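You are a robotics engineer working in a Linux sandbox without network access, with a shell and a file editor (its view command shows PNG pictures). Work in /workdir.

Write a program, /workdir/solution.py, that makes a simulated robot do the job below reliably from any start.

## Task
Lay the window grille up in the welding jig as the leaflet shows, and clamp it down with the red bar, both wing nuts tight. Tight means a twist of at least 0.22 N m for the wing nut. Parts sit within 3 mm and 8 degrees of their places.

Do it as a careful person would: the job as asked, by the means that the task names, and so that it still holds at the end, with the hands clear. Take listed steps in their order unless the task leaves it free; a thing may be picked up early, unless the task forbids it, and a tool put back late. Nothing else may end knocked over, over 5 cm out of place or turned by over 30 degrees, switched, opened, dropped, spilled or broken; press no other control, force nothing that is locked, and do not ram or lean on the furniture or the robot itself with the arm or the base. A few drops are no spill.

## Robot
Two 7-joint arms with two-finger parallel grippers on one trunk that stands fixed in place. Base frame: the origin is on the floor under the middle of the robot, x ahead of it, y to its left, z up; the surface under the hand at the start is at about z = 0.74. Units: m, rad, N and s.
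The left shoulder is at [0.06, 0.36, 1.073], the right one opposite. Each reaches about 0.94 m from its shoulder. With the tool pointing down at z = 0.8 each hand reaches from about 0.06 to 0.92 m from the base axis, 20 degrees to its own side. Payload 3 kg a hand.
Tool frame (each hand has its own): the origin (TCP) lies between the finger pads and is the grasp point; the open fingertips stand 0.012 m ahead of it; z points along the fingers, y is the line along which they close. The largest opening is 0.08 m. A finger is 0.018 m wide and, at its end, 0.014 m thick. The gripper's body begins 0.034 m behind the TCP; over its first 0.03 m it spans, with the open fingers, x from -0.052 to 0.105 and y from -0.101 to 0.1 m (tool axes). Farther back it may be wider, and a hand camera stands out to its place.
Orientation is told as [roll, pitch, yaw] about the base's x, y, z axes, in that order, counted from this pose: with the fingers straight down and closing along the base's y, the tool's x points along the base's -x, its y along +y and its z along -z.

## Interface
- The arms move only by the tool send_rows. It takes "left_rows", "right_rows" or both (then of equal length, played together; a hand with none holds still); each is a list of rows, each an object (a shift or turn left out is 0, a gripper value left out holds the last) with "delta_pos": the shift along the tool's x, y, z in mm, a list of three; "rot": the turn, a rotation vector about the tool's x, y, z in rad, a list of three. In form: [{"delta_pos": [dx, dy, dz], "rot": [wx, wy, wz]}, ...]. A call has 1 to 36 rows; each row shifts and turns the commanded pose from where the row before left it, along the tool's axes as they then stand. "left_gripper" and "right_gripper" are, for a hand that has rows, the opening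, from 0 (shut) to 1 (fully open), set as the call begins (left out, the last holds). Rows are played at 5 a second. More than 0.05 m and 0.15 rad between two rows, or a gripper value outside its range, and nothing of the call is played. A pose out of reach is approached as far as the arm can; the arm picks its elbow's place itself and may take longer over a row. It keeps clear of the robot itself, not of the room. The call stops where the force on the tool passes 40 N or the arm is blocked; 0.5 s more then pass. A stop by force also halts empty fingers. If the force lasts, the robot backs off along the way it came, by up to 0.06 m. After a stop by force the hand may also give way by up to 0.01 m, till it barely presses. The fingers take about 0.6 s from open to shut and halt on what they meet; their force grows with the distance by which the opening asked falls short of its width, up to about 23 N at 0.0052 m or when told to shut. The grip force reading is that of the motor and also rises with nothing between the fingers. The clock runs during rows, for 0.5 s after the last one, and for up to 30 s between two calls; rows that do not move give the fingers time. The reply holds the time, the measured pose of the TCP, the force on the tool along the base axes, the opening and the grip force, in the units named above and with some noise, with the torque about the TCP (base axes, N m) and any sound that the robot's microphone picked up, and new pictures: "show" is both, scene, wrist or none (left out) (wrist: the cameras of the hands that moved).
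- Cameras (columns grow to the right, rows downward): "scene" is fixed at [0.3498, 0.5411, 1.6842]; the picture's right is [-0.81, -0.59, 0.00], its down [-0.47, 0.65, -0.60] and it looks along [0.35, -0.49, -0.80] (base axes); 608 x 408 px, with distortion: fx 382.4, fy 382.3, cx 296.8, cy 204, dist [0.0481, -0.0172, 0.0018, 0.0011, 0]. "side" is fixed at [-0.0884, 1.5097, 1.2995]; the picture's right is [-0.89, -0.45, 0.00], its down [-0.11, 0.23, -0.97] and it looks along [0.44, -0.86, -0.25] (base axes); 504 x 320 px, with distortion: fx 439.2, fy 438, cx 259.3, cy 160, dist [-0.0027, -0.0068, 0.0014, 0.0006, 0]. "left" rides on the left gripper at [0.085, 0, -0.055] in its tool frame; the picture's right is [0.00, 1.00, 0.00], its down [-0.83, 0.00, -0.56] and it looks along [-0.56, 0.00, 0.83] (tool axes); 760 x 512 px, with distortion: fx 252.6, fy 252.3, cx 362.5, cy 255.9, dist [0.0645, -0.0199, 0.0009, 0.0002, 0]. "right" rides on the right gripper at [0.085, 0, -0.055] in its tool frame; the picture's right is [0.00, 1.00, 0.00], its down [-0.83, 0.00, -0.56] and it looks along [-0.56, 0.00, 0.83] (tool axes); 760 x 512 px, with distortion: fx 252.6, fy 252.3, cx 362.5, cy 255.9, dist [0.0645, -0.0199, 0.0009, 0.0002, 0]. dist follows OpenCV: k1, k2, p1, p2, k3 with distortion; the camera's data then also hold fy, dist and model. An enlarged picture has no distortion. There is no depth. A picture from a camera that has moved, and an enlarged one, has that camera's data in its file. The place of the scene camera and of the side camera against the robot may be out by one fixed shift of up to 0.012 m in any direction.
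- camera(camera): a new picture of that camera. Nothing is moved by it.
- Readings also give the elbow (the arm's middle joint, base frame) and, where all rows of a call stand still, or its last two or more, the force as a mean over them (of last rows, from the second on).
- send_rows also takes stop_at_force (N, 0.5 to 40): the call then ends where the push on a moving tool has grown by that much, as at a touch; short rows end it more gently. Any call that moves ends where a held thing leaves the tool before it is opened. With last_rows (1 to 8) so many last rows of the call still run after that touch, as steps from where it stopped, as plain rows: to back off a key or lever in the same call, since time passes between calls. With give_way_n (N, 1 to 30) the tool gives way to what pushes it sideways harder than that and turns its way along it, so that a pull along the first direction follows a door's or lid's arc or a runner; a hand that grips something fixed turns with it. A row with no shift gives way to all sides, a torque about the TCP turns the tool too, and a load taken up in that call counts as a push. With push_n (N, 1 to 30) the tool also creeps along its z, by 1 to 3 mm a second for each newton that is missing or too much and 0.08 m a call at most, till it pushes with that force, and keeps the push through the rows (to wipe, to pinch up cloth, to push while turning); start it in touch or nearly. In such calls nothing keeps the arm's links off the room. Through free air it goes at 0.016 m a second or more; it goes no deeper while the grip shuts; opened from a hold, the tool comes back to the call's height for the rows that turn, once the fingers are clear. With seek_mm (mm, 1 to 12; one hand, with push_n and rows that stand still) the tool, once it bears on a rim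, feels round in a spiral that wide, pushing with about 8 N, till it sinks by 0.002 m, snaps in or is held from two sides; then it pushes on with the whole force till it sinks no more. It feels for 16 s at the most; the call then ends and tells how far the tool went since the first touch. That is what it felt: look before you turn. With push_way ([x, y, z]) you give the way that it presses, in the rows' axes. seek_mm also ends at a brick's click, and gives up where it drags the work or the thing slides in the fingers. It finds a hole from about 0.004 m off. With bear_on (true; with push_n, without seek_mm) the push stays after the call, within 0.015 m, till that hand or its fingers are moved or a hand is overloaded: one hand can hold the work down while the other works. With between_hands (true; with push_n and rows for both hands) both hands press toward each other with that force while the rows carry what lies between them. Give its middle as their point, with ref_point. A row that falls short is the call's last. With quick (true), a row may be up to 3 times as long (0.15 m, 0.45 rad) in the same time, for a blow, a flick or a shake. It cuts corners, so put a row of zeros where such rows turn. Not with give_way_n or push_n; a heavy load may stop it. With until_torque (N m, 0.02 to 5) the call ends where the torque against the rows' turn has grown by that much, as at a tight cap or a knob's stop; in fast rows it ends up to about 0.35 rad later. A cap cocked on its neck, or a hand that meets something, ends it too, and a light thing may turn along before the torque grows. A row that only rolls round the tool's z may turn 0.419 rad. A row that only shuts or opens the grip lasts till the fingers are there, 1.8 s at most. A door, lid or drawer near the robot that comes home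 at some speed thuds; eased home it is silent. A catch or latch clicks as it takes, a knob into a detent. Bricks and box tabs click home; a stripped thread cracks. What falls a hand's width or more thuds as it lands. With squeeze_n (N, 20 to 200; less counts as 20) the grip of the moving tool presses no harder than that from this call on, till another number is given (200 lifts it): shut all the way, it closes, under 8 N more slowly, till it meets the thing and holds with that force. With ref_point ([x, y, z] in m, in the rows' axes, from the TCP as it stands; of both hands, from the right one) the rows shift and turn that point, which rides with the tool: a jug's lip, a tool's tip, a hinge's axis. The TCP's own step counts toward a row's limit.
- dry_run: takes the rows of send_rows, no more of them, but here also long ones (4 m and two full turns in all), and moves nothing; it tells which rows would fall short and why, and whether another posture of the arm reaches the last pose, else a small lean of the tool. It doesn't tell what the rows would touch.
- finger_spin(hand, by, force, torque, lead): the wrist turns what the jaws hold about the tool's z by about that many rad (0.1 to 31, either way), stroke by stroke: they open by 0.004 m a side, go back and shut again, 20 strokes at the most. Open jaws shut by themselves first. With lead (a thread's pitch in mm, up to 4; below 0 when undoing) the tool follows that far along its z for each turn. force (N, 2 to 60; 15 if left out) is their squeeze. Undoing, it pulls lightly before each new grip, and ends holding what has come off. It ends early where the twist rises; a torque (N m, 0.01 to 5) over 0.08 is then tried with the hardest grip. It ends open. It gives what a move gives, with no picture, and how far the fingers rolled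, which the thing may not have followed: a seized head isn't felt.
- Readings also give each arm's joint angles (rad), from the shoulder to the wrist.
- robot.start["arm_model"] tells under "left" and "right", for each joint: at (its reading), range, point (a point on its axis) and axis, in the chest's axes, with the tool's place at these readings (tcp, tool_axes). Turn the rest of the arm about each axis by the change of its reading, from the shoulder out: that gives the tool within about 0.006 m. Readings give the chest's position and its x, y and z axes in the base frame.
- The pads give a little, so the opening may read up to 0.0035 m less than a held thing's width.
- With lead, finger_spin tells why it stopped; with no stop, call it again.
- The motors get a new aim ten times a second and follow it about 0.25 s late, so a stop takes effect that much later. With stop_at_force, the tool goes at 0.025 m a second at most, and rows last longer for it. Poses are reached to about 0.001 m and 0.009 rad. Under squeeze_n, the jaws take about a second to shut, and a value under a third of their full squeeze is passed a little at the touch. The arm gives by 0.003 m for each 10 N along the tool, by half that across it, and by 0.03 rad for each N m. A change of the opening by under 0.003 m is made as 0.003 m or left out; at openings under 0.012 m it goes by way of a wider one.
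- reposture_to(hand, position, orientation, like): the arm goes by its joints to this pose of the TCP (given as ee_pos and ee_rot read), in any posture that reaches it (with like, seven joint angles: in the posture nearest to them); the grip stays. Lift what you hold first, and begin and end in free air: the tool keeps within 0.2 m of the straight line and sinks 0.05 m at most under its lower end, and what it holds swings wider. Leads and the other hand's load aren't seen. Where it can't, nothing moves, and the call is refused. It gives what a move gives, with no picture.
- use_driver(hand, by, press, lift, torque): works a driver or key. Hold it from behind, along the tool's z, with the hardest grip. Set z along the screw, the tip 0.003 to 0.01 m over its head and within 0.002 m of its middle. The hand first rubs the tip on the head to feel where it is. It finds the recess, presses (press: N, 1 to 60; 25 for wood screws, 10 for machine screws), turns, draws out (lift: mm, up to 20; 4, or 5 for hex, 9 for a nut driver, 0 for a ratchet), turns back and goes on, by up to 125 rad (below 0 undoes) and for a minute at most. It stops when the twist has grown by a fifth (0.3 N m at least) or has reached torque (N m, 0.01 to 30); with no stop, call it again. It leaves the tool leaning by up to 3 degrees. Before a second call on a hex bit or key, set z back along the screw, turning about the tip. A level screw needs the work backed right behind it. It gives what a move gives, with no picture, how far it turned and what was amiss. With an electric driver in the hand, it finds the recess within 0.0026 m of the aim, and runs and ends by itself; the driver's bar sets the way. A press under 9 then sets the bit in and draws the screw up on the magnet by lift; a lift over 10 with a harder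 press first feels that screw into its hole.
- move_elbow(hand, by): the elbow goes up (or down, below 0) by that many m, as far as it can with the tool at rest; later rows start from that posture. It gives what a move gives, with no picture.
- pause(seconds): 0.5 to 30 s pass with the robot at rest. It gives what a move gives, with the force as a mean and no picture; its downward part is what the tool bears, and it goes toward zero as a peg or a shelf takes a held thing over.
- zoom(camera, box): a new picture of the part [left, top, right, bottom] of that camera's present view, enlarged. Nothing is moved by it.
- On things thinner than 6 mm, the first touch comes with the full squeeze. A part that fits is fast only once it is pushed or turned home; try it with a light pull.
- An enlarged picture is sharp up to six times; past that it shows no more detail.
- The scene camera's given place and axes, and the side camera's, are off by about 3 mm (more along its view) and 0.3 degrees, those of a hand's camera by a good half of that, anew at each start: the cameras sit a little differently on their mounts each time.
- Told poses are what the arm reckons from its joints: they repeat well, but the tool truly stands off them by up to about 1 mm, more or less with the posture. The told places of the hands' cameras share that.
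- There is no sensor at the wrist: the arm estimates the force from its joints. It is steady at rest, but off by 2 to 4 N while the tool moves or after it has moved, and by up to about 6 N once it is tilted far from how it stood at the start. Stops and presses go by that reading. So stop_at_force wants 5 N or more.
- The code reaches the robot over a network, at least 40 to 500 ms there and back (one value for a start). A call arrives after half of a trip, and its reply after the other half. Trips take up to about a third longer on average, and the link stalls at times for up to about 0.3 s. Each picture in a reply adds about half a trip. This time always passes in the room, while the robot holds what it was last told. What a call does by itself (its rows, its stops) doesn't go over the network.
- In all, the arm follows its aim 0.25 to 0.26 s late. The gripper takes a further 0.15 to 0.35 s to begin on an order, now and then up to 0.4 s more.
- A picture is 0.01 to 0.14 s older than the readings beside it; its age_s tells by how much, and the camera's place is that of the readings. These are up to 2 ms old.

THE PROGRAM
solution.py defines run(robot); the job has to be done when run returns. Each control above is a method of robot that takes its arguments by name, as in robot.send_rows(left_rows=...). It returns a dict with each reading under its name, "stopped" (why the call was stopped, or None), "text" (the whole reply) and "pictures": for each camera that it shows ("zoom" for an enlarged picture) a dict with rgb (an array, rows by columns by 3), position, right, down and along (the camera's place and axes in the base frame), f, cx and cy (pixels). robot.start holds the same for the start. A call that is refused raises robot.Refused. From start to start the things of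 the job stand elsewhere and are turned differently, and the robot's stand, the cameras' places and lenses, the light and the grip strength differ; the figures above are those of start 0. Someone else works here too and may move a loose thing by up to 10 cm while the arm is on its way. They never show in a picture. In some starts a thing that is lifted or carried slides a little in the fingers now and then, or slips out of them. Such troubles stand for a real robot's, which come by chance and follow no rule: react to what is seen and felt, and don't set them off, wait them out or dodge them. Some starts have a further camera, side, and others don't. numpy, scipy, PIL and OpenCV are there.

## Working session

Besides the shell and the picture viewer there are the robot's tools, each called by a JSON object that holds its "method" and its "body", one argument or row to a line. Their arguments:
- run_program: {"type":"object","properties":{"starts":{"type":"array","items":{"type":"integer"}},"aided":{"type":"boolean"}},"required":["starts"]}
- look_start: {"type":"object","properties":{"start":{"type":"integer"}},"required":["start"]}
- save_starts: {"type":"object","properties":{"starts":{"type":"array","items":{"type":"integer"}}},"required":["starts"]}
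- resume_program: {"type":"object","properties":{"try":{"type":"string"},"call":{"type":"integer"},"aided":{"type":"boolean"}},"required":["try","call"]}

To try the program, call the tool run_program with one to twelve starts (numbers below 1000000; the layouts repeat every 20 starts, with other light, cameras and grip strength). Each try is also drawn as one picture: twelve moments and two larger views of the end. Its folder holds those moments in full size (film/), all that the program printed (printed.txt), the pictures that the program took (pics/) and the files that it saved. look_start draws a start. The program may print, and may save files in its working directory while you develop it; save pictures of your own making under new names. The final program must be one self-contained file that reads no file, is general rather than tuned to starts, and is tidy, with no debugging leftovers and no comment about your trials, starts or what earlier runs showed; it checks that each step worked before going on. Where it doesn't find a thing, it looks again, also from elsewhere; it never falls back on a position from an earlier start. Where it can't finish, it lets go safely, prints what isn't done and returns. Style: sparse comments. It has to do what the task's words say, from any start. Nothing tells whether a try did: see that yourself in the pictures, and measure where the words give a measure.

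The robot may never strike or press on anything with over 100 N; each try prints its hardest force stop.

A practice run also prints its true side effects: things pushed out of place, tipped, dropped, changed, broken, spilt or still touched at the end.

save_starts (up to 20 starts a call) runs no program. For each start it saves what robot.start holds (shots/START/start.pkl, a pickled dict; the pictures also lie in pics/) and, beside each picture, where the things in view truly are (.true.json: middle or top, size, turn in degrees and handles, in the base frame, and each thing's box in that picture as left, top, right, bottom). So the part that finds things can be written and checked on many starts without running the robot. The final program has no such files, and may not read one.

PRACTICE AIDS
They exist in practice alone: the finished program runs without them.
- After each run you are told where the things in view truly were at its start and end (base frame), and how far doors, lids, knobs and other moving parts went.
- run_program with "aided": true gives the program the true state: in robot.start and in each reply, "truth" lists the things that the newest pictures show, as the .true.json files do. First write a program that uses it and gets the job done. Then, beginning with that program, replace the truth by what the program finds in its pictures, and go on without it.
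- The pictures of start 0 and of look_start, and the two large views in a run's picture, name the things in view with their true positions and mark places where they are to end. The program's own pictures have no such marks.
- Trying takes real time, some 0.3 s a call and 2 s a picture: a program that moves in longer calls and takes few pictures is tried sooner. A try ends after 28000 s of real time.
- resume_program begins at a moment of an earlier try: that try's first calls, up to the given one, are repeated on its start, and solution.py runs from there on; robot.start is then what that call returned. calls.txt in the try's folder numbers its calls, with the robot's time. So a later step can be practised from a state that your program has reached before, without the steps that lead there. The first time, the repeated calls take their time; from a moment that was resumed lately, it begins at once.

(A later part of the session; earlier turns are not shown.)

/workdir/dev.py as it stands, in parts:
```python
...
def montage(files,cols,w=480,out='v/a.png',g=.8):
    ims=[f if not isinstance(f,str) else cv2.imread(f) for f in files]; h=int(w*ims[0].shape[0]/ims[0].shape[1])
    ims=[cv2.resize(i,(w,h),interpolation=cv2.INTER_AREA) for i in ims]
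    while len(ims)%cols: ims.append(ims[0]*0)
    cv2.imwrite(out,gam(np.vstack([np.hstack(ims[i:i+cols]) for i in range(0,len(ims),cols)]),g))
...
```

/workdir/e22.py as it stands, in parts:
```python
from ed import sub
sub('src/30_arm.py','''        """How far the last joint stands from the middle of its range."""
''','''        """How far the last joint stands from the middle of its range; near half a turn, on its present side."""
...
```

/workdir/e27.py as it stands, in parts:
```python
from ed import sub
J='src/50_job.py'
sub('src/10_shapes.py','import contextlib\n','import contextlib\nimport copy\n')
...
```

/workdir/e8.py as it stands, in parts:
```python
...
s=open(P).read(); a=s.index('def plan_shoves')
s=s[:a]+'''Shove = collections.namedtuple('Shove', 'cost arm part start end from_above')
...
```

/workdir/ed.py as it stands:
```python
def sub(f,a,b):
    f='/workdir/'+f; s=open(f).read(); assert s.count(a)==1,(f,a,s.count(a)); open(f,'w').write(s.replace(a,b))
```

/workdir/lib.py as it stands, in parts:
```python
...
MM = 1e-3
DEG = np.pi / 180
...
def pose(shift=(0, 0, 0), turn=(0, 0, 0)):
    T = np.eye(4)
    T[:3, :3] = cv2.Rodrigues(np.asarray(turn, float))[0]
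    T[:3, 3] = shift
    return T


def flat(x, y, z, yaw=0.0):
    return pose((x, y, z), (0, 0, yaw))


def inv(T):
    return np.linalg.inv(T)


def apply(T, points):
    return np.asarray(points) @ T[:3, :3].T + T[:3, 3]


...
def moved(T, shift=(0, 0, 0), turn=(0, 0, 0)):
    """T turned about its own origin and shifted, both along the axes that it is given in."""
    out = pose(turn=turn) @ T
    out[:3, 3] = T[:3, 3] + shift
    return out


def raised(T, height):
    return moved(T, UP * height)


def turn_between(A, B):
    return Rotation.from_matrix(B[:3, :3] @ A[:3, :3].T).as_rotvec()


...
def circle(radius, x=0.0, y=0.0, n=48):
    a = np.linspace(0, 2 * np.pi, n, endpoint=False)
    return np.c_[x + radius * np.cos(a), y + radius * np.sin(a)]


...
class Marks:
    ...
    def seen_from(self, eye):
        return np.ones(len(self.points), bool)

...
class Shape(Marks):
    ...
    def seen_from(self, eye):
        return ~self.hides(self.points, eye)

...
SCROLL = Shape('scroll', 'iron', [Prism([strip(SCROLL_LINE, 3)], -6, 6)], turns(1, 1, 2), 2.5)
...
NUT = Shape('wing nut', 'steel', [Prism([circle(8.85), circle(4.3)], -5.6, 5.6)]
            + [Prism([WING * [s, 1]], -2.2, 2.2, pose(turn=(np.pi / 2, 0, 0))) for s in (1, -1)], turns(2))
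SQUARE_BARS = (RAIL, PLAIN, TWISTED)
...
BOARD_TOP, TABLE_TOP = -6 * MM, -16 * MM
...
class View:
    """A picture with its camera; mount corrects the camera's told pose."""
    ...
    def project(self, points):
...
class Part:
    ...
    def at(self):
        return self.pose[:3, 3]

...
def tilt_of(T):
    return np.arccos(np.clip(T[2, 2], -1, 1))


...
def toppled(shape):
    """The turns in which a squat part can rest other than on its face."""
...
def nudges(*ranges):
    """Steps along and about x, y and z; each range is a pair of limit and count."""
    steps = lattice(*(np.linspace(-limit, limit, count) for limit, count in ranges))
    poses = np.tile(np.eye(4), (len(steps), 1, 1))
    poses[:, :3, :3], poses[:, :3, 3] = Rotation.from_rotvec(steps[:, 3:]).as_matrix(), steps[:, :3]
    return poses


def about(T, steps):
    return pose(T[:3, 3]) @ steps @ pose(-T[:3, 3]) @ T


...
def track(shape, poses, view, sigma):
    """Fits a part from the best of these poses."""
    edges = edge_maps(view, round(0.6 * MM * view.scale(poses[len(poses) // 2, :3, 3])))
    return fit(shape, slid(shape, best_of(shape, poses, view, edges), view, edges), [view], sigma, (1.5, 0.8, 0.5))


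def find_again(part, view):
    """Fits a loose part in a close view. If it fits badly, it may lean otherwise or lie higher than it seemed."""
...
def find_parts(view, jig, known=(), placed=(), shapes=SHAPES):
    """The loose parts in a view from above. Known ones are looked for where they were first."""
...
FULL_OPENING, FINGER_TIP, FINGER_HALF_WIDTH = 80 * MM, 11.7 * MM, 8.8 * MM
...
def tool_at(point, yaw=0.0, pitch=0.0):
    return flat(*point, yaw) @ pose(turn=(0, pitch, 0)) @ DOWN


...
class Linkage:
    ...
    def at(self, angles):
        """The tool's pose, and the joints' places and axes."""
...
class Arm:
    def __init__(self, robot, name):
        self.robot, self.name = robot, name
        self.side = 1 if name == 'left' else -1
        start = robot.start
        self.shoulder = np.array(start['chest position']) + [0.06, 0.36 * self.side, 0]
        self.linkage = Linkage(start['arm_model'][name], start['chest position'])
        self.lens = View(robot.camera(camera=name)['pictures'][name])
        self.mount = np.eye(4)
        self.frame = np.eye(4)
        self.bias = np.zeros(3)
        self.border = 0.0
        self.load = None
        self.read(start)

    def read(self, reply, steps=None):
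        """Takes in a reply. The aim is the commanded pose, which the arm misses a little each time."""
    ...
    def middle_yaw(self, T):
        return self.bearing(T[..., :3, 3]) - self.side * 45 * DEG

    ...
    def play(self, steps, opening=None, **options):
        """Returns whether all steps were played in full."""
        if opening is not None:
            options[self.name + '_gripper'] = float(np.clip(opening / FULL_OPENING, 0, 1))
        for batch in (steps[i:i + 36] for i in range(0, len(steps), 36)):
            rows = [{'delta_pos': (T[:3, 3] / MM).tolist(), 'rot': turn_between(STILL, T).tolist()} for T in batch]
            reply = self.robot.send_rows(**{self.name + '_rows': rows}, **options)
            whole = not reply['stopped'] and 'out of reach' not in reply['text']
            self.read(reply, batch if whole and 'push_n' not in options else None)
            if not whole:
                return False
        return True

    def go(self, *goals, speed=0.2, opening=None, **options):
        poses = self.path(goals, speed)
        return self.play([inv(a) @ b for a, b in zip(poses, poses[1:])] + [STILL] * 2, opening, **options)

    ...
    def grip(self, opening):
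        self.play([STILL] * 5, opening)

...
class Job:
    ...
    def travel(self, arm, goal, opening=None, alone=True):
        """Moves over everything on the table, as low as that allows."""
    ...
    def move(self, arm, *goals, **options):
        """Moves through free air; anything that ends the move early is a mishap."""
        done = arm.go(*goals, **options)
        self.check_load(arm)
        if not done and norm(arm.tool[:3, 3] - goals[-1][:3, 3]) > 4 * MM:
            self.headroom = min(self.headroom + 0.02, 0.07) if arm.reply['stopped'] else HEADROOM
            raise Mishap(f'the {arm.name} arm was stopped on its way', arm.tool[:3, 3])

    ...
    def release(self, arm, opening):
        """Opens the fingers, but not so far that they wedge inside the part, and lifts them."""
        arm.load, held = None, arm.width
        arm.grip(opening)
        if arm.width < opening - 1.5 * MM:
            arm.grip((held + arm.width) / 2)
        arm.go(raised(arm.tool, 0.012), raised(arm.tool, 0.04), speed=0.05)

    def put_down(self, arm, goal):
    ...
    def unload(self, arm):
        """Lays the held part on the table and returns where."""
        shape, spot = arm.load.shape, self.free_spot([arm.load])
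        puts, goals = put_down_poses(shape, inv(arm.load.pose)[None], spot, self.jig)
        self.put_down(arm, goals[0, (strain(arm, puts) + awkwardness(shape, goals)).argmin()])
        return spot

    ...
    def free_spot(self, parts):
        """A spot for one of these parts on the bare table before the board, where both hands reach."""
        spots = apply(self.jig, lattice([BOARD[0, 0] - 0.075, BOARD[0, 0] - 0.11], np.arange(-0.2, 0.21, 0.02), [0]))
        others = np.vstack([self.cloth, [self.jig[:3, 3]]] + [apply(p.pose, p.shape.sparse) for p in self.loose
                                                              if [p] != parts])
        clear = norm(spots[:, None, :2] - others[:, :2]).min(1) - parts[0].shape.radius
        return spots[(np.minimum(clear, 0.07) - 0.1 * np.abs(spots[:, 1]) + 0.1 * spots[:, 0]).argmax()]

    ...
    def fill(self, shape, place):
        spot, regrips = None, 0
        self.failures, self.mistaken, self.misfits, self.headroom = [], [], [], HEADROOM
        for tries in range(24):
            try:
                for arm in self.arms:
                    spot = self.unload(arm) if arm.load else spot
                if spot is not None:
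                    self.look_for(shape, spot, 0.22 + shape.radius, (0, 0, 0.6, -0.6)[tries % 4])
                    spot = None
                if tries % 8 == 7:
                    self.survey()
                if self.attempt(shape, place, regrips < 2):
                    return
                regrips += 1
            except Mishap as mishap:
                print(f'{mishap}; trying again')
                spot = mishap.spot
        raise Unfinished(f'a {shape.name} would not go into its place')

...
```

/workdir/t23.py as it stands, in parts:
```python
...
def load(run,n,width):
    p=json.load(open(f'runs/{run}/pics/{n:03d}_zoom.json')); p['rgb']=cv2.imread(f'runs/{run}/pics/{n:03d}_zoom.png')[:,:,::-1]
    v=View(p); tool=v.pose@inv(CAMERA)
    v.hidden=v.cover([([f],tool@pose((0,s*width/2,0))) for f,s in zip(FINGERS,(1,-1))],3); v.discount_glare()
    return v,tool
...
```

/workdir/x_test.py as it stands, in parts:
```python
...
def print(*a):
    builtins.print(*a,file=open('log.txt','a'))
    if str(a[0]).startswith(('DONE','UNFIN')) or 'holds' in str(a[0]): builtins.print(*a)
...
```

```bash
cd /workdir; export OMP_NUM_THREADS=1; python - <<'EOF'
import glob,json
fs=sorted(glob.glob('runs/056_start223/pics/*_zoom.json'),key=lambda f:int(f.split('/')[-1].split('_')[0]))
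for f in fs[-92:-18]:
    d=json.load(open(f)); print(f.split('/')[-1][:-10],[round(x,2) for x in d['position']],round(d['f']),end=' | ')
EOF
```

```text
374 [0.6, 0.38, 0.85] 280 | 381 [0.69, 0.1, 0.87] 240 | 390 [0.61, 0.07, 0.97] 461 | 393 [0.55, -0.46, 0.86] 1246 | 399 [0.75, -0.23, 0.87] 538 | 401 [0.75, -0.23, 0.87] 536 | 410 [0.74, -0.07, 0.89] 601 | 411 [0.74, -0.07, 0.89] 601 | 419 [0.59, -0.31, 0.86] 1271 | 430 [0.49, -0.0, 0.98] 361 | 433 [0.5, 0.08, 0.85] 1246 | 440 [0.68, 0.1, 1.0] 401 | 442 [0.63, 0.18, 0.88] 1270 | 454 [0.49, -0.0, 0.98] 360 | 457 [0.54, 0.1, 0.81] 1125 | 459 [0.49, -0.0, 1.0] 361 | 461 [0.54, 0.1, 0.81] 1136 | 463 [0.49, -0.0, 1.0] 361 | 465 [0.37, -0.04, 0.97] 920 | 468 [0.66, 0.31, 1.17] 417 | 472 [0.59, 0.13, 1.12] 995 | 474 [0.57, 0.08, 0.82] 1109 | 476 [0.49, 0.01, 1.0] 406 | 478 [0.55, 0.09, 0.81] 1136 | 480 [0.49, -0.0, 1.0] 377 | 482 [0.37, 0.03, 0.97] 974 | 484 [0.66, 0.31, 1.17] 417 | 488 [0.54, -0.33, 1.08] 410 | 490 [0.72, -0.35, 1.08] 437 | 493 [0.66, 0.31, 1.17] 417 | 495 [0.59, 0.13, 1.12] 915 | 497 [0.46, 0.09, 0.83] 1137 | 499 [0.51, 0.0, 1.0] 363 | 501 [0.39, -0.04, 0.97] 864 | 503 [0.66, 0.31, 1.17] 416 | 505 [0.59, 0.13, 1.12] 1005 | 508 [0.44, 0.09, 0.85] 1019 | 510 [0.5, 0.01, 1.0] 362 | 512 [0.38, -0.03, 0.97] 886 | 514 [0.66, 0.31, 1.17] 417 | 516 [0.59, 0.13, 1.12] 1000 | 519 [0.54, -0.33, 1.08] 410 | 521 [0.45, -0.2, 1.04] 1272 | 523 [0.72, -0.35, 1.08] 437 | 525 [0.7, -0.21, 1.04] 1266 | 527 [0.66, -0.06, 1.04] 405 | 529 [0.61, 0.06, 1.01] 1270 | 532 [0.49, -0.02, 1.05] 361 | 534 [0.35, 0.03, 1.01] 587 | 536 [0.71, -0.26, 1.05] 408 | 538 [0.64, -0.14, 1.01] 756 | 540 [0.49, -0.26, 1.05] 388 | 542 [0.38, -0.15, 1.01] 885 | 544 [0.71, -0.47, 1.05] 406 | 546 [0.69, -0.33, 1.01] 1274 | 548 [0.49, -0.47, 1.05] 387 |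 550 [0.45, -0.33, 1.01] 1273 | 556 [0.71, 0.25, 1.05] 407 | 558 [0.49, 0.24, 1.06] 387 | 560 [0.38, 0.14, 1.02] 940 | 562 [0.7, 0.51, 1.05] 404 | 564 [0.49, 0.52, 1.06] 379 | 566 [0.68, 0.29, 1.18] 376 | 568 [0.71, 0.1, 1.12] 1176 | 570 [0.75, 0.04, 0.84] 1088 | 572 [0.73, 0.04, 0.97] 390 | 574 [0.66, 0.31, 1.17] 417 | 576 [0.59, 0.13, 1.12] 882 | 578 [0.55, 0.11, 0.82] 1176 | 583 [0.5, 0.01, 1.0] 376 | 585 [0.55, 0.09, 0.81] 1136 | 587 [0.49, -0.0, 1.0] 361 | 589 [0.55, 0.09, 0.81] 1210 | 591 [0.55, 0.09, 0.81] 1126 | 
```

```bash
cd /workdir; grep -n "^def \|^class " src/25_detect.py; sed -n '/^def find_again/,/^def /p;/^def find_parts/,/^def /p' src/25_detect.py
```

```text
9:class Part:
29:def gap(shape, A, B):
35:def outside(box, q):
40:def ground(q, shrink=0.0):
44:def set_down(shape, T, jig):
49:def heights_on_ray(shape, T, view, jig):
57:def tilt_of(T):
61:def face_up(shape, T):
65:def ramp(values, low, high):
69:def is_blue(log):
73:def is_green(log):
77:def colour_maps(view, jig):
114:def edge_maps(view, spread):
129:def edge_pixels(shape, poses, view, chosen):
137:def few_marks(shape, eye, count):
142:def marks_for(shape, T, view, count):
149:def toppled(shape):
165:def leans(shape, spot, jig):
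176:def match(shape, view, colour, edges, box, jig, rests):
226:def nudges(*ranges):
234:def about(T, steps):
238:def edge_scores(shape, poses, view, edges):
249:def best_of(shape, poses, view, edges):
253:def slid(shape, T, view, edges):
258:def track(shape, poses, view, sigma):
264:def find_again(part, view):
287:def find_held(shape, tool, held, view):
299:def with_end_found(shape, T, view):
312:def fit_resting(shape, T, view, jig, others=()):
325:def fit_seated(shape, place, views):
347:def ripple(T, view):
356:def has_length(shape, T, view, colour):
364:def likeness(shape, T, view, colours):
375:def patches(view, mask, jig, margin=6 * MM, least=100 * MM ** 2):
389:def find_parts(view, jig, known=(), placed=(), shapes=SHAPES):
432:def fallen_guesses(shape, view, jig, others):
451:def fit_fallen(shape, T, views, jig, others):
466:def cloth_in(view, jig):
473:def plate_in(views, z, cell):
491:def fit_jig(view, middle, yaw, sides):
def find_again(part, view):
    """Fits a loose part in a close view. If it fits badly, it may lean otherwise or lie higher than it seemed."""
    shape, level = part.shape, tilt_of(part.pose) < DEG
    spin = (2 * MM / shape.radius, 5)
    steps = nudges((5 * MM, 11), (5 * MM, 11), (0, 1) if level else (2 * MM, 3), (0, 1), (0, 1), spin)
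    seen = track(shape, about(part.pose, steps), view, (3, 3, 0.5, 0.02, 0.02, 5) if level else (3, 3, 1, 4, 4, 5))
    if level and seen.score > (0.72 if shape in BARS else 0.85):
        return seen
    ray = unit(part.view.eye - part.at)
    ranges = [[(40 if shape in SQUARE_BARS else 24) * DEG], [min(24 * DEG, 12 * MM / shape.radius)]]
    axes = flat(0, 0, 0, yaw_of(part.pose))[:3, :2].T * ranges
    steps = nudges((3 * MM, 5), (3 * MM, 5), (0, 1), (0, 1), (0, 1), (spin[0], 3))
    steps = np.concatenate([pose(ray * up * MM) @ steps for up in range(-4, 15, 3)])
    wide = max((track(shape, about(moved(part.pose, turn=tilt @ axes), steps), view, (3, 3, 2, 6, 6, 6))
                for tilt in lattice(*[np.linspace(-1, 1, 5)] * 2)), key=lambda result: result.score)
    if wide.score > max(seen.score + 0.06, 0.76):
        seen = wide
    elif level:
        return seen
    both = fit(shape, seen.pose, [view, part.view], (5, 5, 5, 6, 6, 6))
    return fit(shape, both.pose, [view], (3, 3, 0.3, 1, 1, 3), (1.2, 0.7)) if both.score > 0.65 else seen


def find_held(shape, tool, held, view):
def find_parts(view, jig, known=(), placed=(), shapes=SHAPES):
    """The loose parts in a view from above. Known ones are looked for where they were first."""
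    colours = colour_maps(view, jig)
    spread = MM * view.scale_on(jig)
    rough, fine, parts, searched = edge_maps(view, 1.3 * spread), edge_maps(view, 0.5 * spread), [], set()

    def judged(shape, T):
        steps = nudges((2 * MM, 7), (2 * MM, 7), (0, 1), (0, 1), (0, 1), (1.6 * MM / shape.radius, 5))
        T = best_of(shape, about(T, steps), view, fine)
        if shape in BARS:
            T = slid(shape, T, view, fine)
        else:
            steps = nudges((1.5 * MM, 3), (1.5 * MM, 3), (0, 1), (10 * DEG, 5), (10 * DEG, 5), (0, 1))
            T = best_of(shape, about(T, steps), view, fine)
        result = fit_resting(shape, T, view, jig, [*parts, *placed])
        score = result.score * likeness(shape, result.pose, view, colours)
        return Part(shape, face_up(shape, result.pose), score, view)

    def accept(candidates):
        for part in sorted(candidates, key=lambda p: -p.score * p.shape.radius ** 0.4):
            own = apply(part.pose, part.shape.sparse)
            if part.score > 0.6 and all((p.distance(own) < MM).mean() < 0.1 for p in [*parts, *placed]):
                parts.append(part)

    def search(shape, box, upright):
        found = match(shape, view, colours[shape.colour], rough, box, jig, [np.eye(4)] if upright else toppled(shape))
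        found.sort(key=lambda pair: -pair[0])
        return [judged(shape, U) for score, T in found[:4] if score > 0.8 * found[0][0]
                for U in heights_on_ray(shape, T, view, jig)]

    accept([judged(p.shape, p.pose) for p in known if view.shows(view.project(p.at))])
    for upright, colour in itertools.product((True, True, False), ('red', 'iron', 'brass', 'steel')):
        taken = view.cover([(p.shape.prisms, p.pose) for p in [*parts, *placed]], round(4 * spread))
        for box, extent in patches(view, (colours[colour] > 0.5) & (taken == 0), jig):
            if (upright, colour, box) not in searched:
                searched.add((upright, colour, box))
                accept([part for shape in shapes
                        if shape.colour == colour and extent > shape.radius * (0.7 if shape is NUT else 1.3)
                        and (upright or (toppled(shape) and extent < 4 * shape.radius))
                        for part in search(shape, box, upright)])
    return parts


def fallen_guesses(shape, view, jig, others):
```

```bash
cd /workdir; export OMP_NUM_THREADS=1; cat > mq.py <<'EOF'
# mq.py RUNDIR cols width n,n,n : montage of chosen own pictures
from dev import *
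import sys
ims=[]
for n in sys.argv[4].split(','):
    i=cv2.imread(f'runs/{sys.argv[1]}/pics/{int(n):03d}_zoom.png'); cv2.putText(i,n,(5,40),0,1.5,(0,255,255),3); ims.append(i)
montage(ims,int(sys.argv[2]),int(sys.argv[3]),g=.7)
EOF
python mq.py 056_start223 4 400 419,430,433,440,442,454,457,459,461,474,497,578,583,585,589,591; sed -n 432,465p src/25_detect.py; sed -n 149,175p src/25_detect.py
```

```text
def fallen_guesses(shape, view, jig, others):
    """Where a part may lie on or among the others: where its colour shows and they do not account for it."""
    spread = MM * view.scale_on(jig)
    alike = [(p.shape.prisms, p.pose) for p in others if (p.shape.colour == 'brass') == (shape.colour == 'brass')]
    fresh, colour = view.cover(alike + [(POSTS, jig)], round(1.5 * spread)) == 0, colour_maps(view, jig)[shape.colour]
    telling = np.where(fresh, colour, np.minimum(colour, 0.82 * ENOUGH_COLOUR[shape.colour]))
    angles = (18, 36) if shape.radius < 0.03 else (14,) if shape.radius < 0.06 else ()
    rests = [np.eye(4)] + [pose(turn=(*axis, 0)) for a in angles for axis in circle(a * DEG, n=6)] + toppled(shape)
    odd = cv2.morphologyEx(np.uint8((colour > 0.5) & fresh), cv2.MORPH_OPEN, np.ones((round(1.6 * spread),) * 2))
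    found = [pair for box, _ in patches(view, odd, jig, shape.radius, 20 * MM ** 2) for pair in
             match(shape, view, telling, edge_maps(view, 1.3 * spread), box, raised(jig, 7 * MM), rests)]
    guesses, known = [], [p.pose for p in others if p.shape is shape]
    for _, T in sorted(found, key=lambda pair: -pair[0]):
        if all(norm(view.project(T[:3, 3]) - view.project(U[:3, 3])) > 4 * spread or T[:3, 2] @ U[:3, 2] < 0.5
               for U in guesses + known):
            guesses.append(T)
    return guesses[:12]


def fit_fallen(shape, T, views, jig, others):
    """Fits a part at any height and lean, from two views."""
    ray, lean = unit(views[0].eye - T[:3, 3]), min(12 * DEG, 12 * MM / shape.radius)
    roll = (40 * DEG, 9) if shape in SQUARE_BARS else (12 * DEG, 5)
    steps = nudges((1.5 * MM, 3), (1.5 * MM, 3), (0, 1), roll, (lean, 5), (1.5 * MM / shape.radius, 3))
    poses = np.concatenate([moved(T, ray * up * MM) @ steps for up in range(-14, 15, 2)])
    edges = [edge_maps(view, 0.7 * MM * view.scale_on(jig)) for view in views]
    T = poses[sum(edge_scores(shape, poses, *pair) for pair in zip(views, edges)).argmax()]
    seen = fit(shape, slid(shape, T, views[0], edges[0]), views, (5, 5, 5, 8, 8, 10))
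    own = apply(seen.pose, shape.sparse)
    apart = all((d < 0).mean() < 0.1 and (d < 1.5 * MM).mean() < 0.5 for d in (p.distance(own) for p in others))
    new = all(norm(p.at - seen.pose[:3, 3]) > 8 * MM for p in others if p.shape is shape)
    return Part(shape, face_up(shape, seen.pose), seen.score * apart * new, views[0])


def toppled(shape):
    """The turns in which a squat part can rest other than on its face."""
    if shape not in (DIAMOND, SPEAR, NUT):
        return []
    hull = ConvexHull(shape.corners)
    heights = -(hull.equations[:, :3] @ shape.body.mean(0) + hull.equations[:, 3])
    downs = [-UP]
    for i in np.argsort(heights):
        down = hull.equations[i, :3]
        foot = shape.body.mean(0) + down * heights[i]
        if (hull.equations @ np.r_[foot, 1]).max() < 0.1 * MM and all(
                other @ S[:3, :3] @ down < 0.94 for other in downs for S in shape.symmetries):
            downs.append(down)
    return [pose(turn=lean_onto(down, -UP)) for down in downs[1:]]


def leans(shape, spot, jig):
    """The ways in which a part at this spot may lean."""
    q = apply(inv(jig), spot)
    ways = [s * np.eye(3)[i] for i in (0, 1) for s, edge in zip((-1, 1), BOARD[:, i])
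            if -12 * MM < s * (q[i] - edge) and outside(BOARD, q) < shape.radius + 5 * MM]
    if len(ways) == 2:
        ways.append(unit(ways[0] + ways[1]))
    angles = (15, 28, 40) if shape.radius < 0.028 else (15,) if shape.radius < 0.06 else ()
    return [np.eye(4)] + [pose(turn=np.cross(UP, jig[:3, :3] @ way) * a * DEG) for way in ways for a in angles]
```

View /workdir/v/a.png

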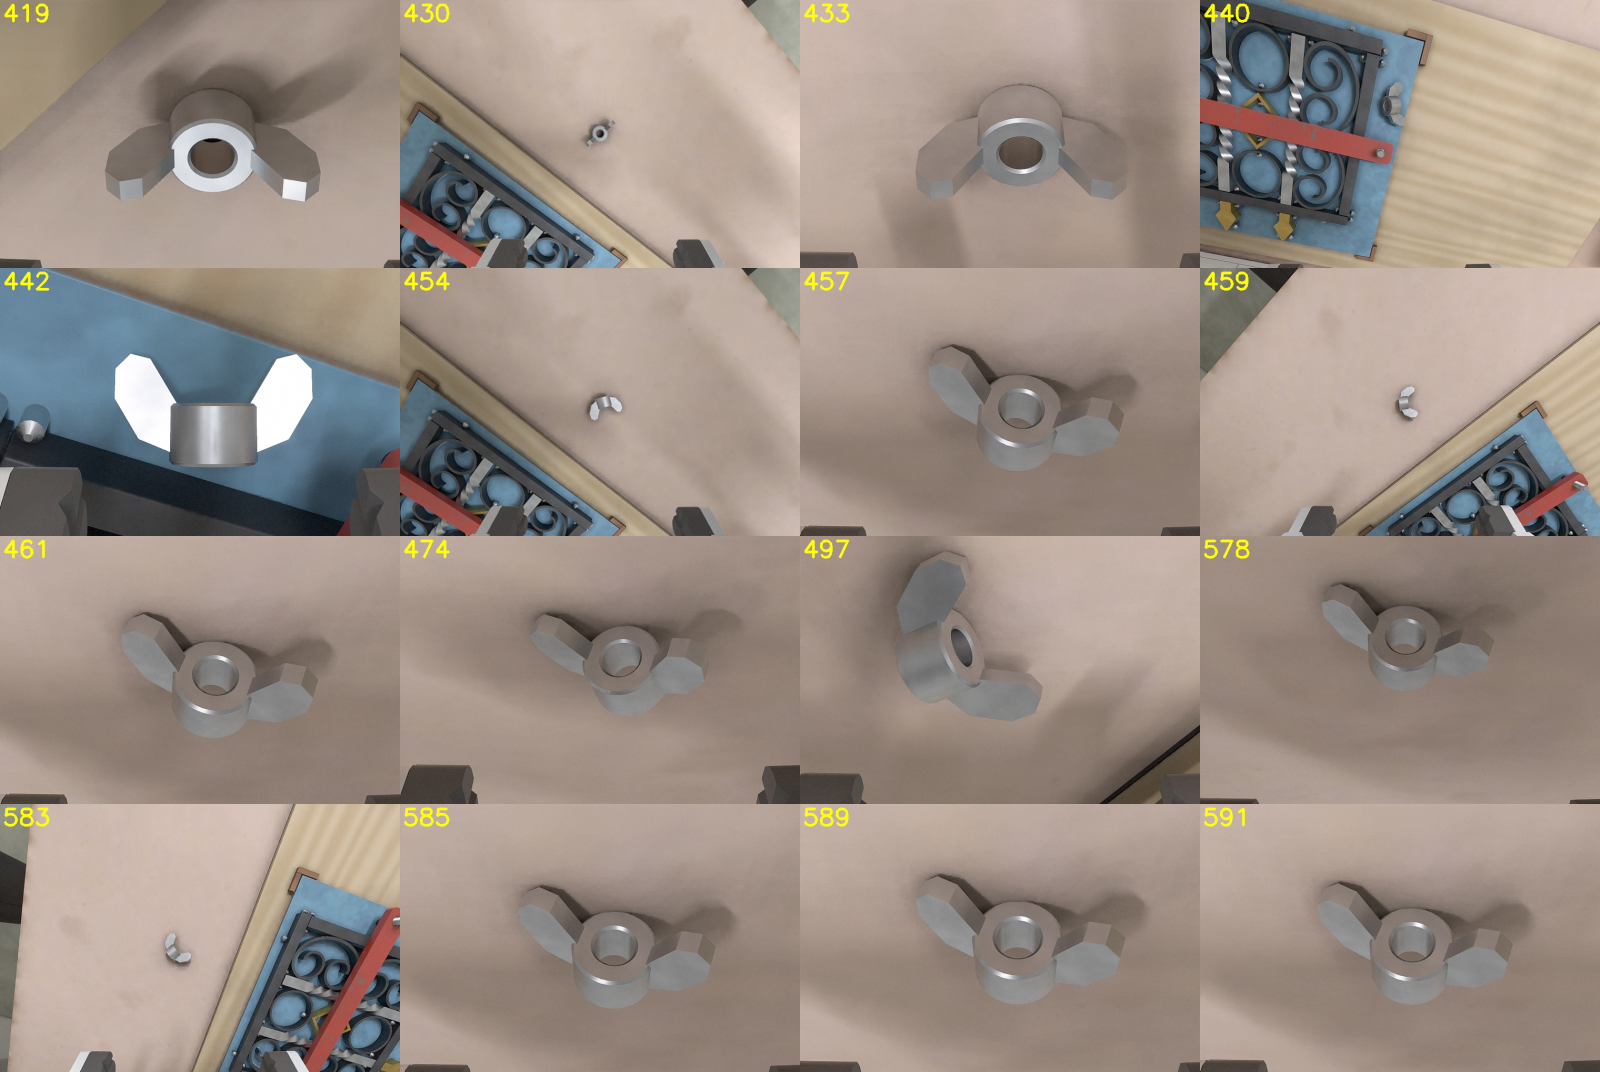

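```bash
cd /workdir; export OMP_NUM_THREADS=1; cat src/*.py > lib.py; cat dev.py | head -40; cat > t32.py <<'EOF'
from lib import *
import json,sys,time
np.set_printoptions(precision=1,suppress=True,linewidth=200)
def V(n,run='056_start223'):
    d=json.load(open(f'runs/{run}/pics/{n:03d}_zoom.json')); d['rgb']=cv2.imread(f'runs/{run}/pics/{n:03d}_zoom.png')[:,:,::-1]
    return View(d)
jig=flat(.707,-.025,.756)
def draw(v,T):
    im=(255*(v.rgb[:,:,::-1]/255)**.7).astype(np.uint8).copy()
    for u in v.project(apply(T,NUT.points[NUT.seen_from(apply(inv(T),v.eye))])): cv2.circle(im,tuple(np.round(u).astype(int).tolist()),2,(0,0,255),-1)
    return cv2.resize(im,(456,307))
ims=[]
for a,b in ((454,457),(459,461),(476,478),(583,585)):
    va,vb=V(a),V(b)
    ps=[p for p in find_parts(va,jig,shapes=[NUT]) if p.at[0]<.55 and abs(p.at[1])<.1]
    if not ps: print(a,'none'); continue
    p=ps[0]; t=time.time(); s=find_again(p,vb)
    print(a,b,f'{p.score:.2f}',p.at*1e3,f't{tilt_of(p.pose)/DEG:.0f} again {s.score:.2f}',(s.pose-p.pose)[:3,3]*1e3,turn_between(p.pose,s.pose)/DEG,f'{time.time()-t:.1f}s')
    best=max((track(NUT,about(moved(p.pose,turn=(0,0,y*DEG)),nudges((5*MM,11),(5*MM,11),(2*MM,3),(0,1),(0,1),(4*DEG,3))),vb,(3,3,2,6,6,6)) for y in range(-30,31,10)),key=lambda r:r.score)
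    print('   yaw search',f'{best.score:.2f}',(best.pose-p.pose)[:3,3]*1e3,turn_between(p.pose,best.pose)/DEG,f't{tilt_of(best.pose)/DEG:.0f}')
    ims.append(np.hstack([draw(vb,p.pose),draw(vb,s.pose),draw(vb,best.pose)]))
cv2.imwrite('v/a.png',np.vstack(ims))
print([round(tilt_of(T)/DEG) for T in toppled(NUT)])
EOF
python t32.py
```

```text
from base import *
def ld(p): return pickle.load(open(p if p.endswith('.pkl') else p+'.pkl','rb'))
def rect(pic,o,a,b,ra,rb,res):
    u=np.arange(ra[0],ra[1],res); v=np.arange(rb[0],rb[1],res)
    P=np.array(o)+u[None,:,None]*np.array(a)+v[:,None,None]*np.array(b)
    uv=proj(pic,P).astype(np.float32)
    return cv2.remap(pic['rgb'],uv[...,0],uv[...,1],cv2.INTER_LINEAR)[:,:,::-1].copy()
def grid(im,ra,rb,res,st):
    ov=im.copy()
    for x in np.arange(np.ceil(ra[0]/st)*st,ra[1],st):
        c=int(round((x-ra[0])/res)); cv2.line(ov,(c,0),(c,im.shape[0]),(0,255,255),1)
    for y in np.arange(np.ceil(rb[0]/st)*st,rb[1],st):
        c=int(round((y-rb[0])/res)); cv2.line(ov,(0,c),(im.shape[1],c),(0,255,255),1)
    im=cv2.addWeighted(im,.75,ov,.25,0)
    for x in np.arange(np.ceil(ra[0]/st)*st,ra[1],st):
        c=int(round((x-ra[0])/res)); cv2.putText(im,f'{x*1000:.0f}',(c+1,10),0,.35,(255,0,0))
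    for y in np.arange(np.ceil(rb[0]/st)*st,rb[1],st):
        c=int(round((y-rb[0])/res)); cv2.putText(im,f'{y*1000:.0f}',(0,c-1),0,.35,(255,0,0))
    return im
def gam(im,g=0.6): return (255*(im/255.)**g).astype(np.uint8)
def montage(files,cols,w=480,out='v/a.png',g=.8):
    ims=[f if not isinstance(f,str) else cv2.imread(f) for f in files]; h=int(w*ims[0].shape[0]/ims[0].shape[1])
    ims=[cv2.resize(i,(w,h),interpolation=cv2.INTER_AREA) for i in ims]
    while len(ims)%cols: ims.append(ims[0]*0)
    cv2.imwrite(out,gam(np.vstack([np.hstack(ims[i:i+cols]) for i in range(0,len(ims),cols)]),g))
JB=[(.725,0),(.675,.1),(.725,0),(.725,0),(.675,.1),(.675,.05),(.775,.05),(.725,0),(.675,.05),(.775,0),(.675,.05),(.675,0),(.725,0),(.725,0),(.675,.1),(.725,-.05),(.775,.05),(.675,0),(.725,.05),(.725,.1)]
def Gof(i): return np.array([*JB[i%20],.756])+[-.0173,-.0255,0]
def unpack(p):
    from lib import View
    v=View(p); v.hidden=p['hidden']; return v
def overlay(v,parts,k=2,g=.7):
    from lib import apply,inv
    im=cv2.resize(gam(v.rgb[:,:,::-1],g),None,fx=k,fy=k,interpolation=cv2.INTER_CUBIC)
    for p in parts:
        sh,T=(p.shape,p.pose) if hasattr(p,'shape') else p
        keep=sh.seen_from(apply(inv(T),v.eye))
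        for u in v.project(apply(T,sh.points[keep])): cv2.circle(im,tuple(np.round(((u+.5)*k-.5)*4).astype(int).tolist()),3,(0,0,255),-1,shift=2)
        if hasattr(p,'score'): cv2.putText(im,f'{sh.name[:5]} {p.score:.2f}',tuple((v.project(T[:3,3])*k).astype(int).tolist()),0,.5,(255,255,0),1)
    return im
def crops(files,point,half=50,k=4,cols=2):
454 457 0.73 [485.3   1.7 748.4] t90 again 0.94 [ 2.5 -7.2  0.2] [ -9.  -13.4   1.7] 0.9s
   yaw search 0.61 [ 1.1 -6.2  0.3] [-6.2 -8.1 -7. ] t90
459 461 0.77 [490.4  -0.8 748.4] t90 again 0.44 [-2.7 -4.8  0.4] [ 2.8  1.7 -5.2] 0.8s
   yaw search 0.45 [-2.5 -4.5  0.6] [ 3.2  1.7 -5.4] t88
476 478 0.82 [489.1   1.4 748.6] t90 again 0.35 [ 0.5 -3.9  1.9] [-1.   0.1 -5.2] 0.8s
   yaw search 0.44 [ 3.  -5.7 -0.2] [ -0.    1.6 -32.3] t91
583 585 0.85 [490.3  -2.6 748.8] t90 again 0.36 [-2.1 -2.7  0.1] [-0.8  0.8 -4.3] 0.9s
   yaw search 0.41 [-2.5 -2.9  0. ] [3.  2.2 1.5] t89
[90, 90, 123, 50, 50, 180]
```

View /workdir/v/a.png

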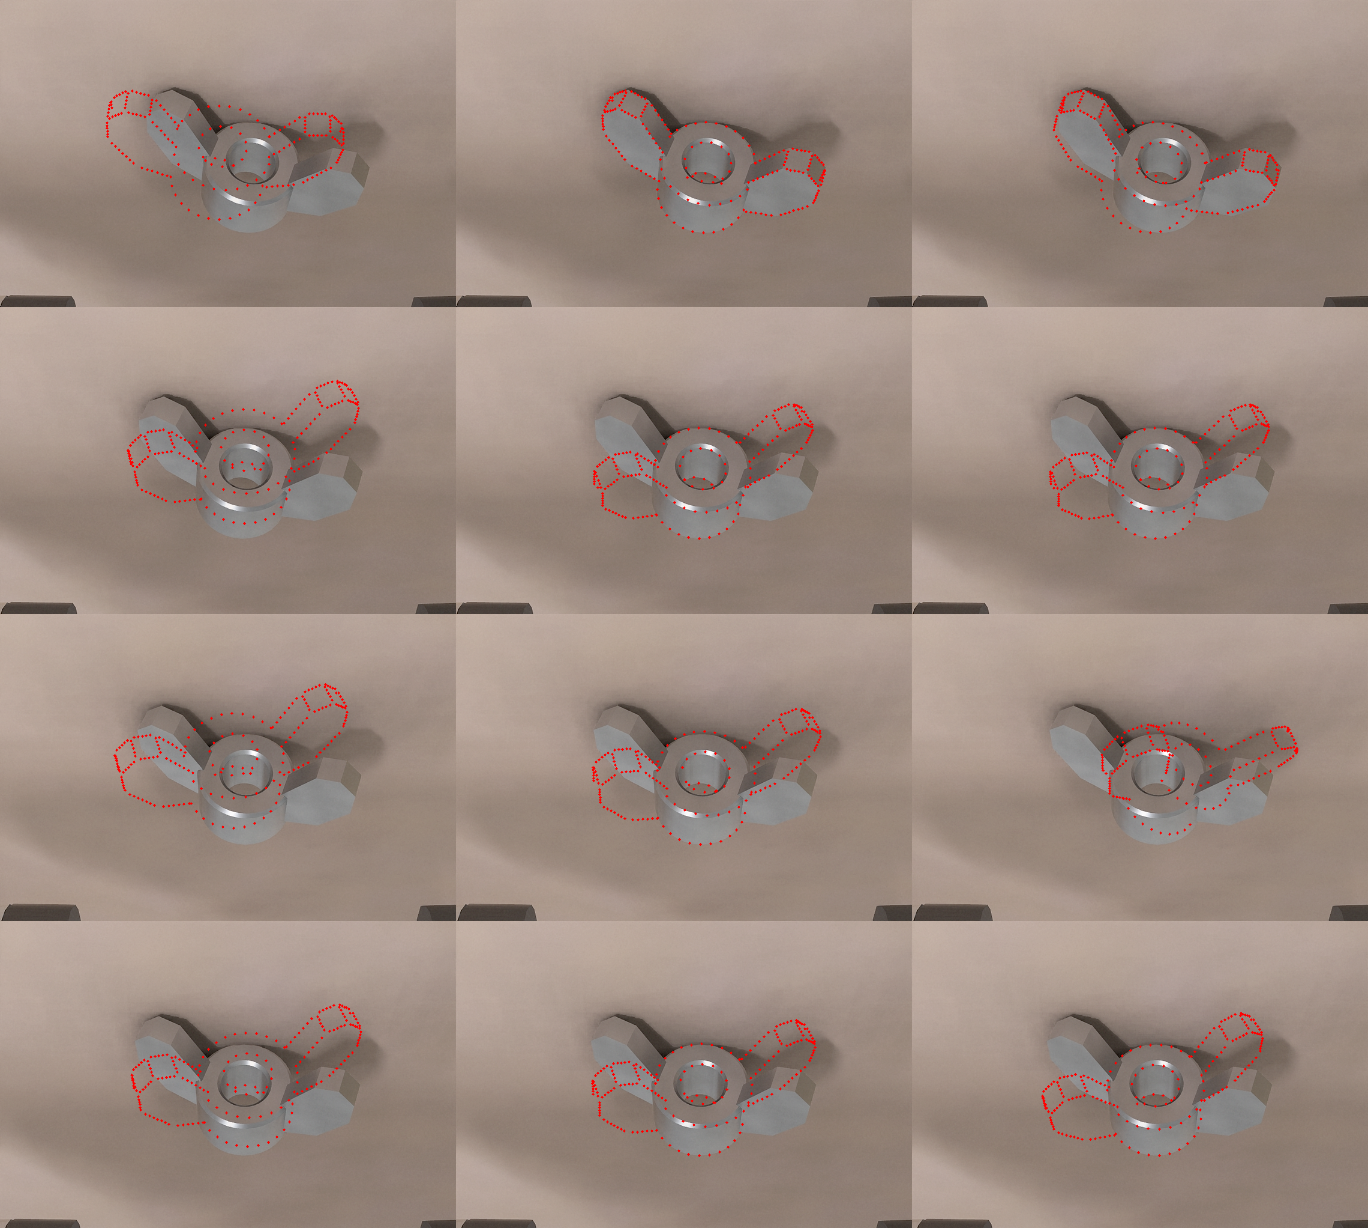

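```bash
cd /workdir; export OMP_NUM_THREADS=1; cat > e28.py <<'EOF'
from ed import sub
J='src/50_job.py'
sub('src/25_detect.py',"""    ranges = [[(40 if shape in SQUARE_BARS else 24) * DEG], [min(24 * DEG, 12 * MM / shape.radius)]]
""","""    # From above, a nut on its side looks the same whichever wing it rests on.
    rocking = 44 * DEG if shape is NUT and tilt_of(part.pose) > 60 * DEG else min(24 * DEG, 12 * MM / shape.radius)
    ranges = [[(40 if shape in SQUARE_BARS else 24) * DEG], [rocking]]
""")
sub(J,"""        \"\"\"Opens the fingers, but not so far that they wedge inside the part, and lifts them.\"\"\"
        arm.load, held = None, arm.width
        arm.grip(opening)
        if arm.width < opening - 1.5 * MM:
            arm.grip((held + arm.width) / 2)
        arm.go(raised(arm.tool, 0.012), raised(arm.tool, 0.04), speed=0.05)
""","""        \"\"\"Opens the fingers and lifts them. Where they jam, they are eased loose or shut halfway again.\"\"\"
        arm.load, held, here = None, arm.width, arm.tool
        arm.grip(opening)
        for shift in ((1, 0, -1), (-1, 0, -1), (0, 0, -5)):
            if arm.width < min(held + 3 * MM, opening - 1.5 * MM):
                arm.go(here @ pose(np.array(shift) * MM), speed=0.01, opening=opening)
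        if held + 4.5 * MM < arm.width < opening - 1.5 * MM:
            arm.grip((held + arm.width) / 2)
        arm.go(raised(here, 0.012), raised(here, 0.04), speed=0.05)

    def is_wedged(self, arm):
        \"\"\"Whether something that hangs on the fingers keeps them from opening.\"\"\"
        if arm.width < arm.opening - 8 * MM:
            arm.grip(arm.opening)
        return arm.width < arm.opening - 8 * MM

    def strip(self, arm):
        \"\"\"Slackens the fingers just over the table, to shed a scroll that is wedged on them; returns where.\"\"\"
        spot = self.free_spot([Part(SCROLL, arm.tool)])
        low = tool_at(np.r_[spot[:2], self.jig[2, 3] + TABLE_TOP + FINGER_TIP + 6 * MM], arm.middle_yaw(pose(spot)))
        self.travel(arm, raised(low, 0.1))
        arm.go(low, speed=0.025, stop_at_force=10)
        arm.grip(arm.width - 6 * MM)
        self.move(arm, raised(low, 0.06), speed=0.05)
        return spot
""")
sub(J,"""                    spot = self.unload(arm) if arm.load else spot
""","""                    spot = self.unload(arm) if arm.load else self.strip(arm) if self.is_wedged(arm) else spot
""")
A='src/30_arm.py'
sub(A,"""        self.load = None
        self.read(start)
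""","""        self.load = None
        self.opening = 0.0
        self.read(start)
""")
sub(A,"""        if opening is not None:
            options[""","""        if opening is not None:
            self.opening = opening
            options[""")
EOF
python e28.py; cat src/*.py > lib.py; awk 'length>120' src/*.py; python t32.py | grep -v yaw; grep -n "TABLE_TOP" src/10_shapes.py; sed -n 9,28p src/25_detect.py
```

```text
454 457 0.73 [485.3   1.7 748.4] t90 again 0.93 [ 2.7 -6.6  0.5] [ -9.1 -13.7   2. ] 0.9s
459 461 0.77 [490.4  -0.8 748.4] t90 again 0.94 [-2.7 -4.8  0.4] [-19.9 -33.1  -2.7] 0.8s
476 478 0.82 [489.1   1.4 748.6] t90 again 0.95 [-1.3 -6.4  0.4] [-20.7 -32.7  -0.4] 0.9s
583 585 0.85 [490.3  -2.6 748.8] t90 again 0.96 [-2.6 -3.1 -0.2] [-20.9 -32.5   0.4] 0.8s
[90, 90, 123, 50, 50, 180]
287:BOARD_TOP, TABLE_TOP = -6 * MM, -16 * MM
class Part:
    shape: Shape
    pose: np.ndarray
    score: float = 1.0
    view: View = None

    @property
    def at(self):
        return self.pose[:3, 3]

    @property
    def merit(self):
        """A part seen aslant or on its edge is more easily mistaken."""
        on_edge = self.shape in (DIAMOND, SPEAR) and tilt_of(self.pose) > 45 * DEG
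        return self.score - 0.6 * (1 - unit(self.view.eye - self.at)[2]) - 0.15 * on_edge if self.view else 0.0

    def distance(self, points):
        return self.shape.distance(apply(inv(self.pose), points))
```

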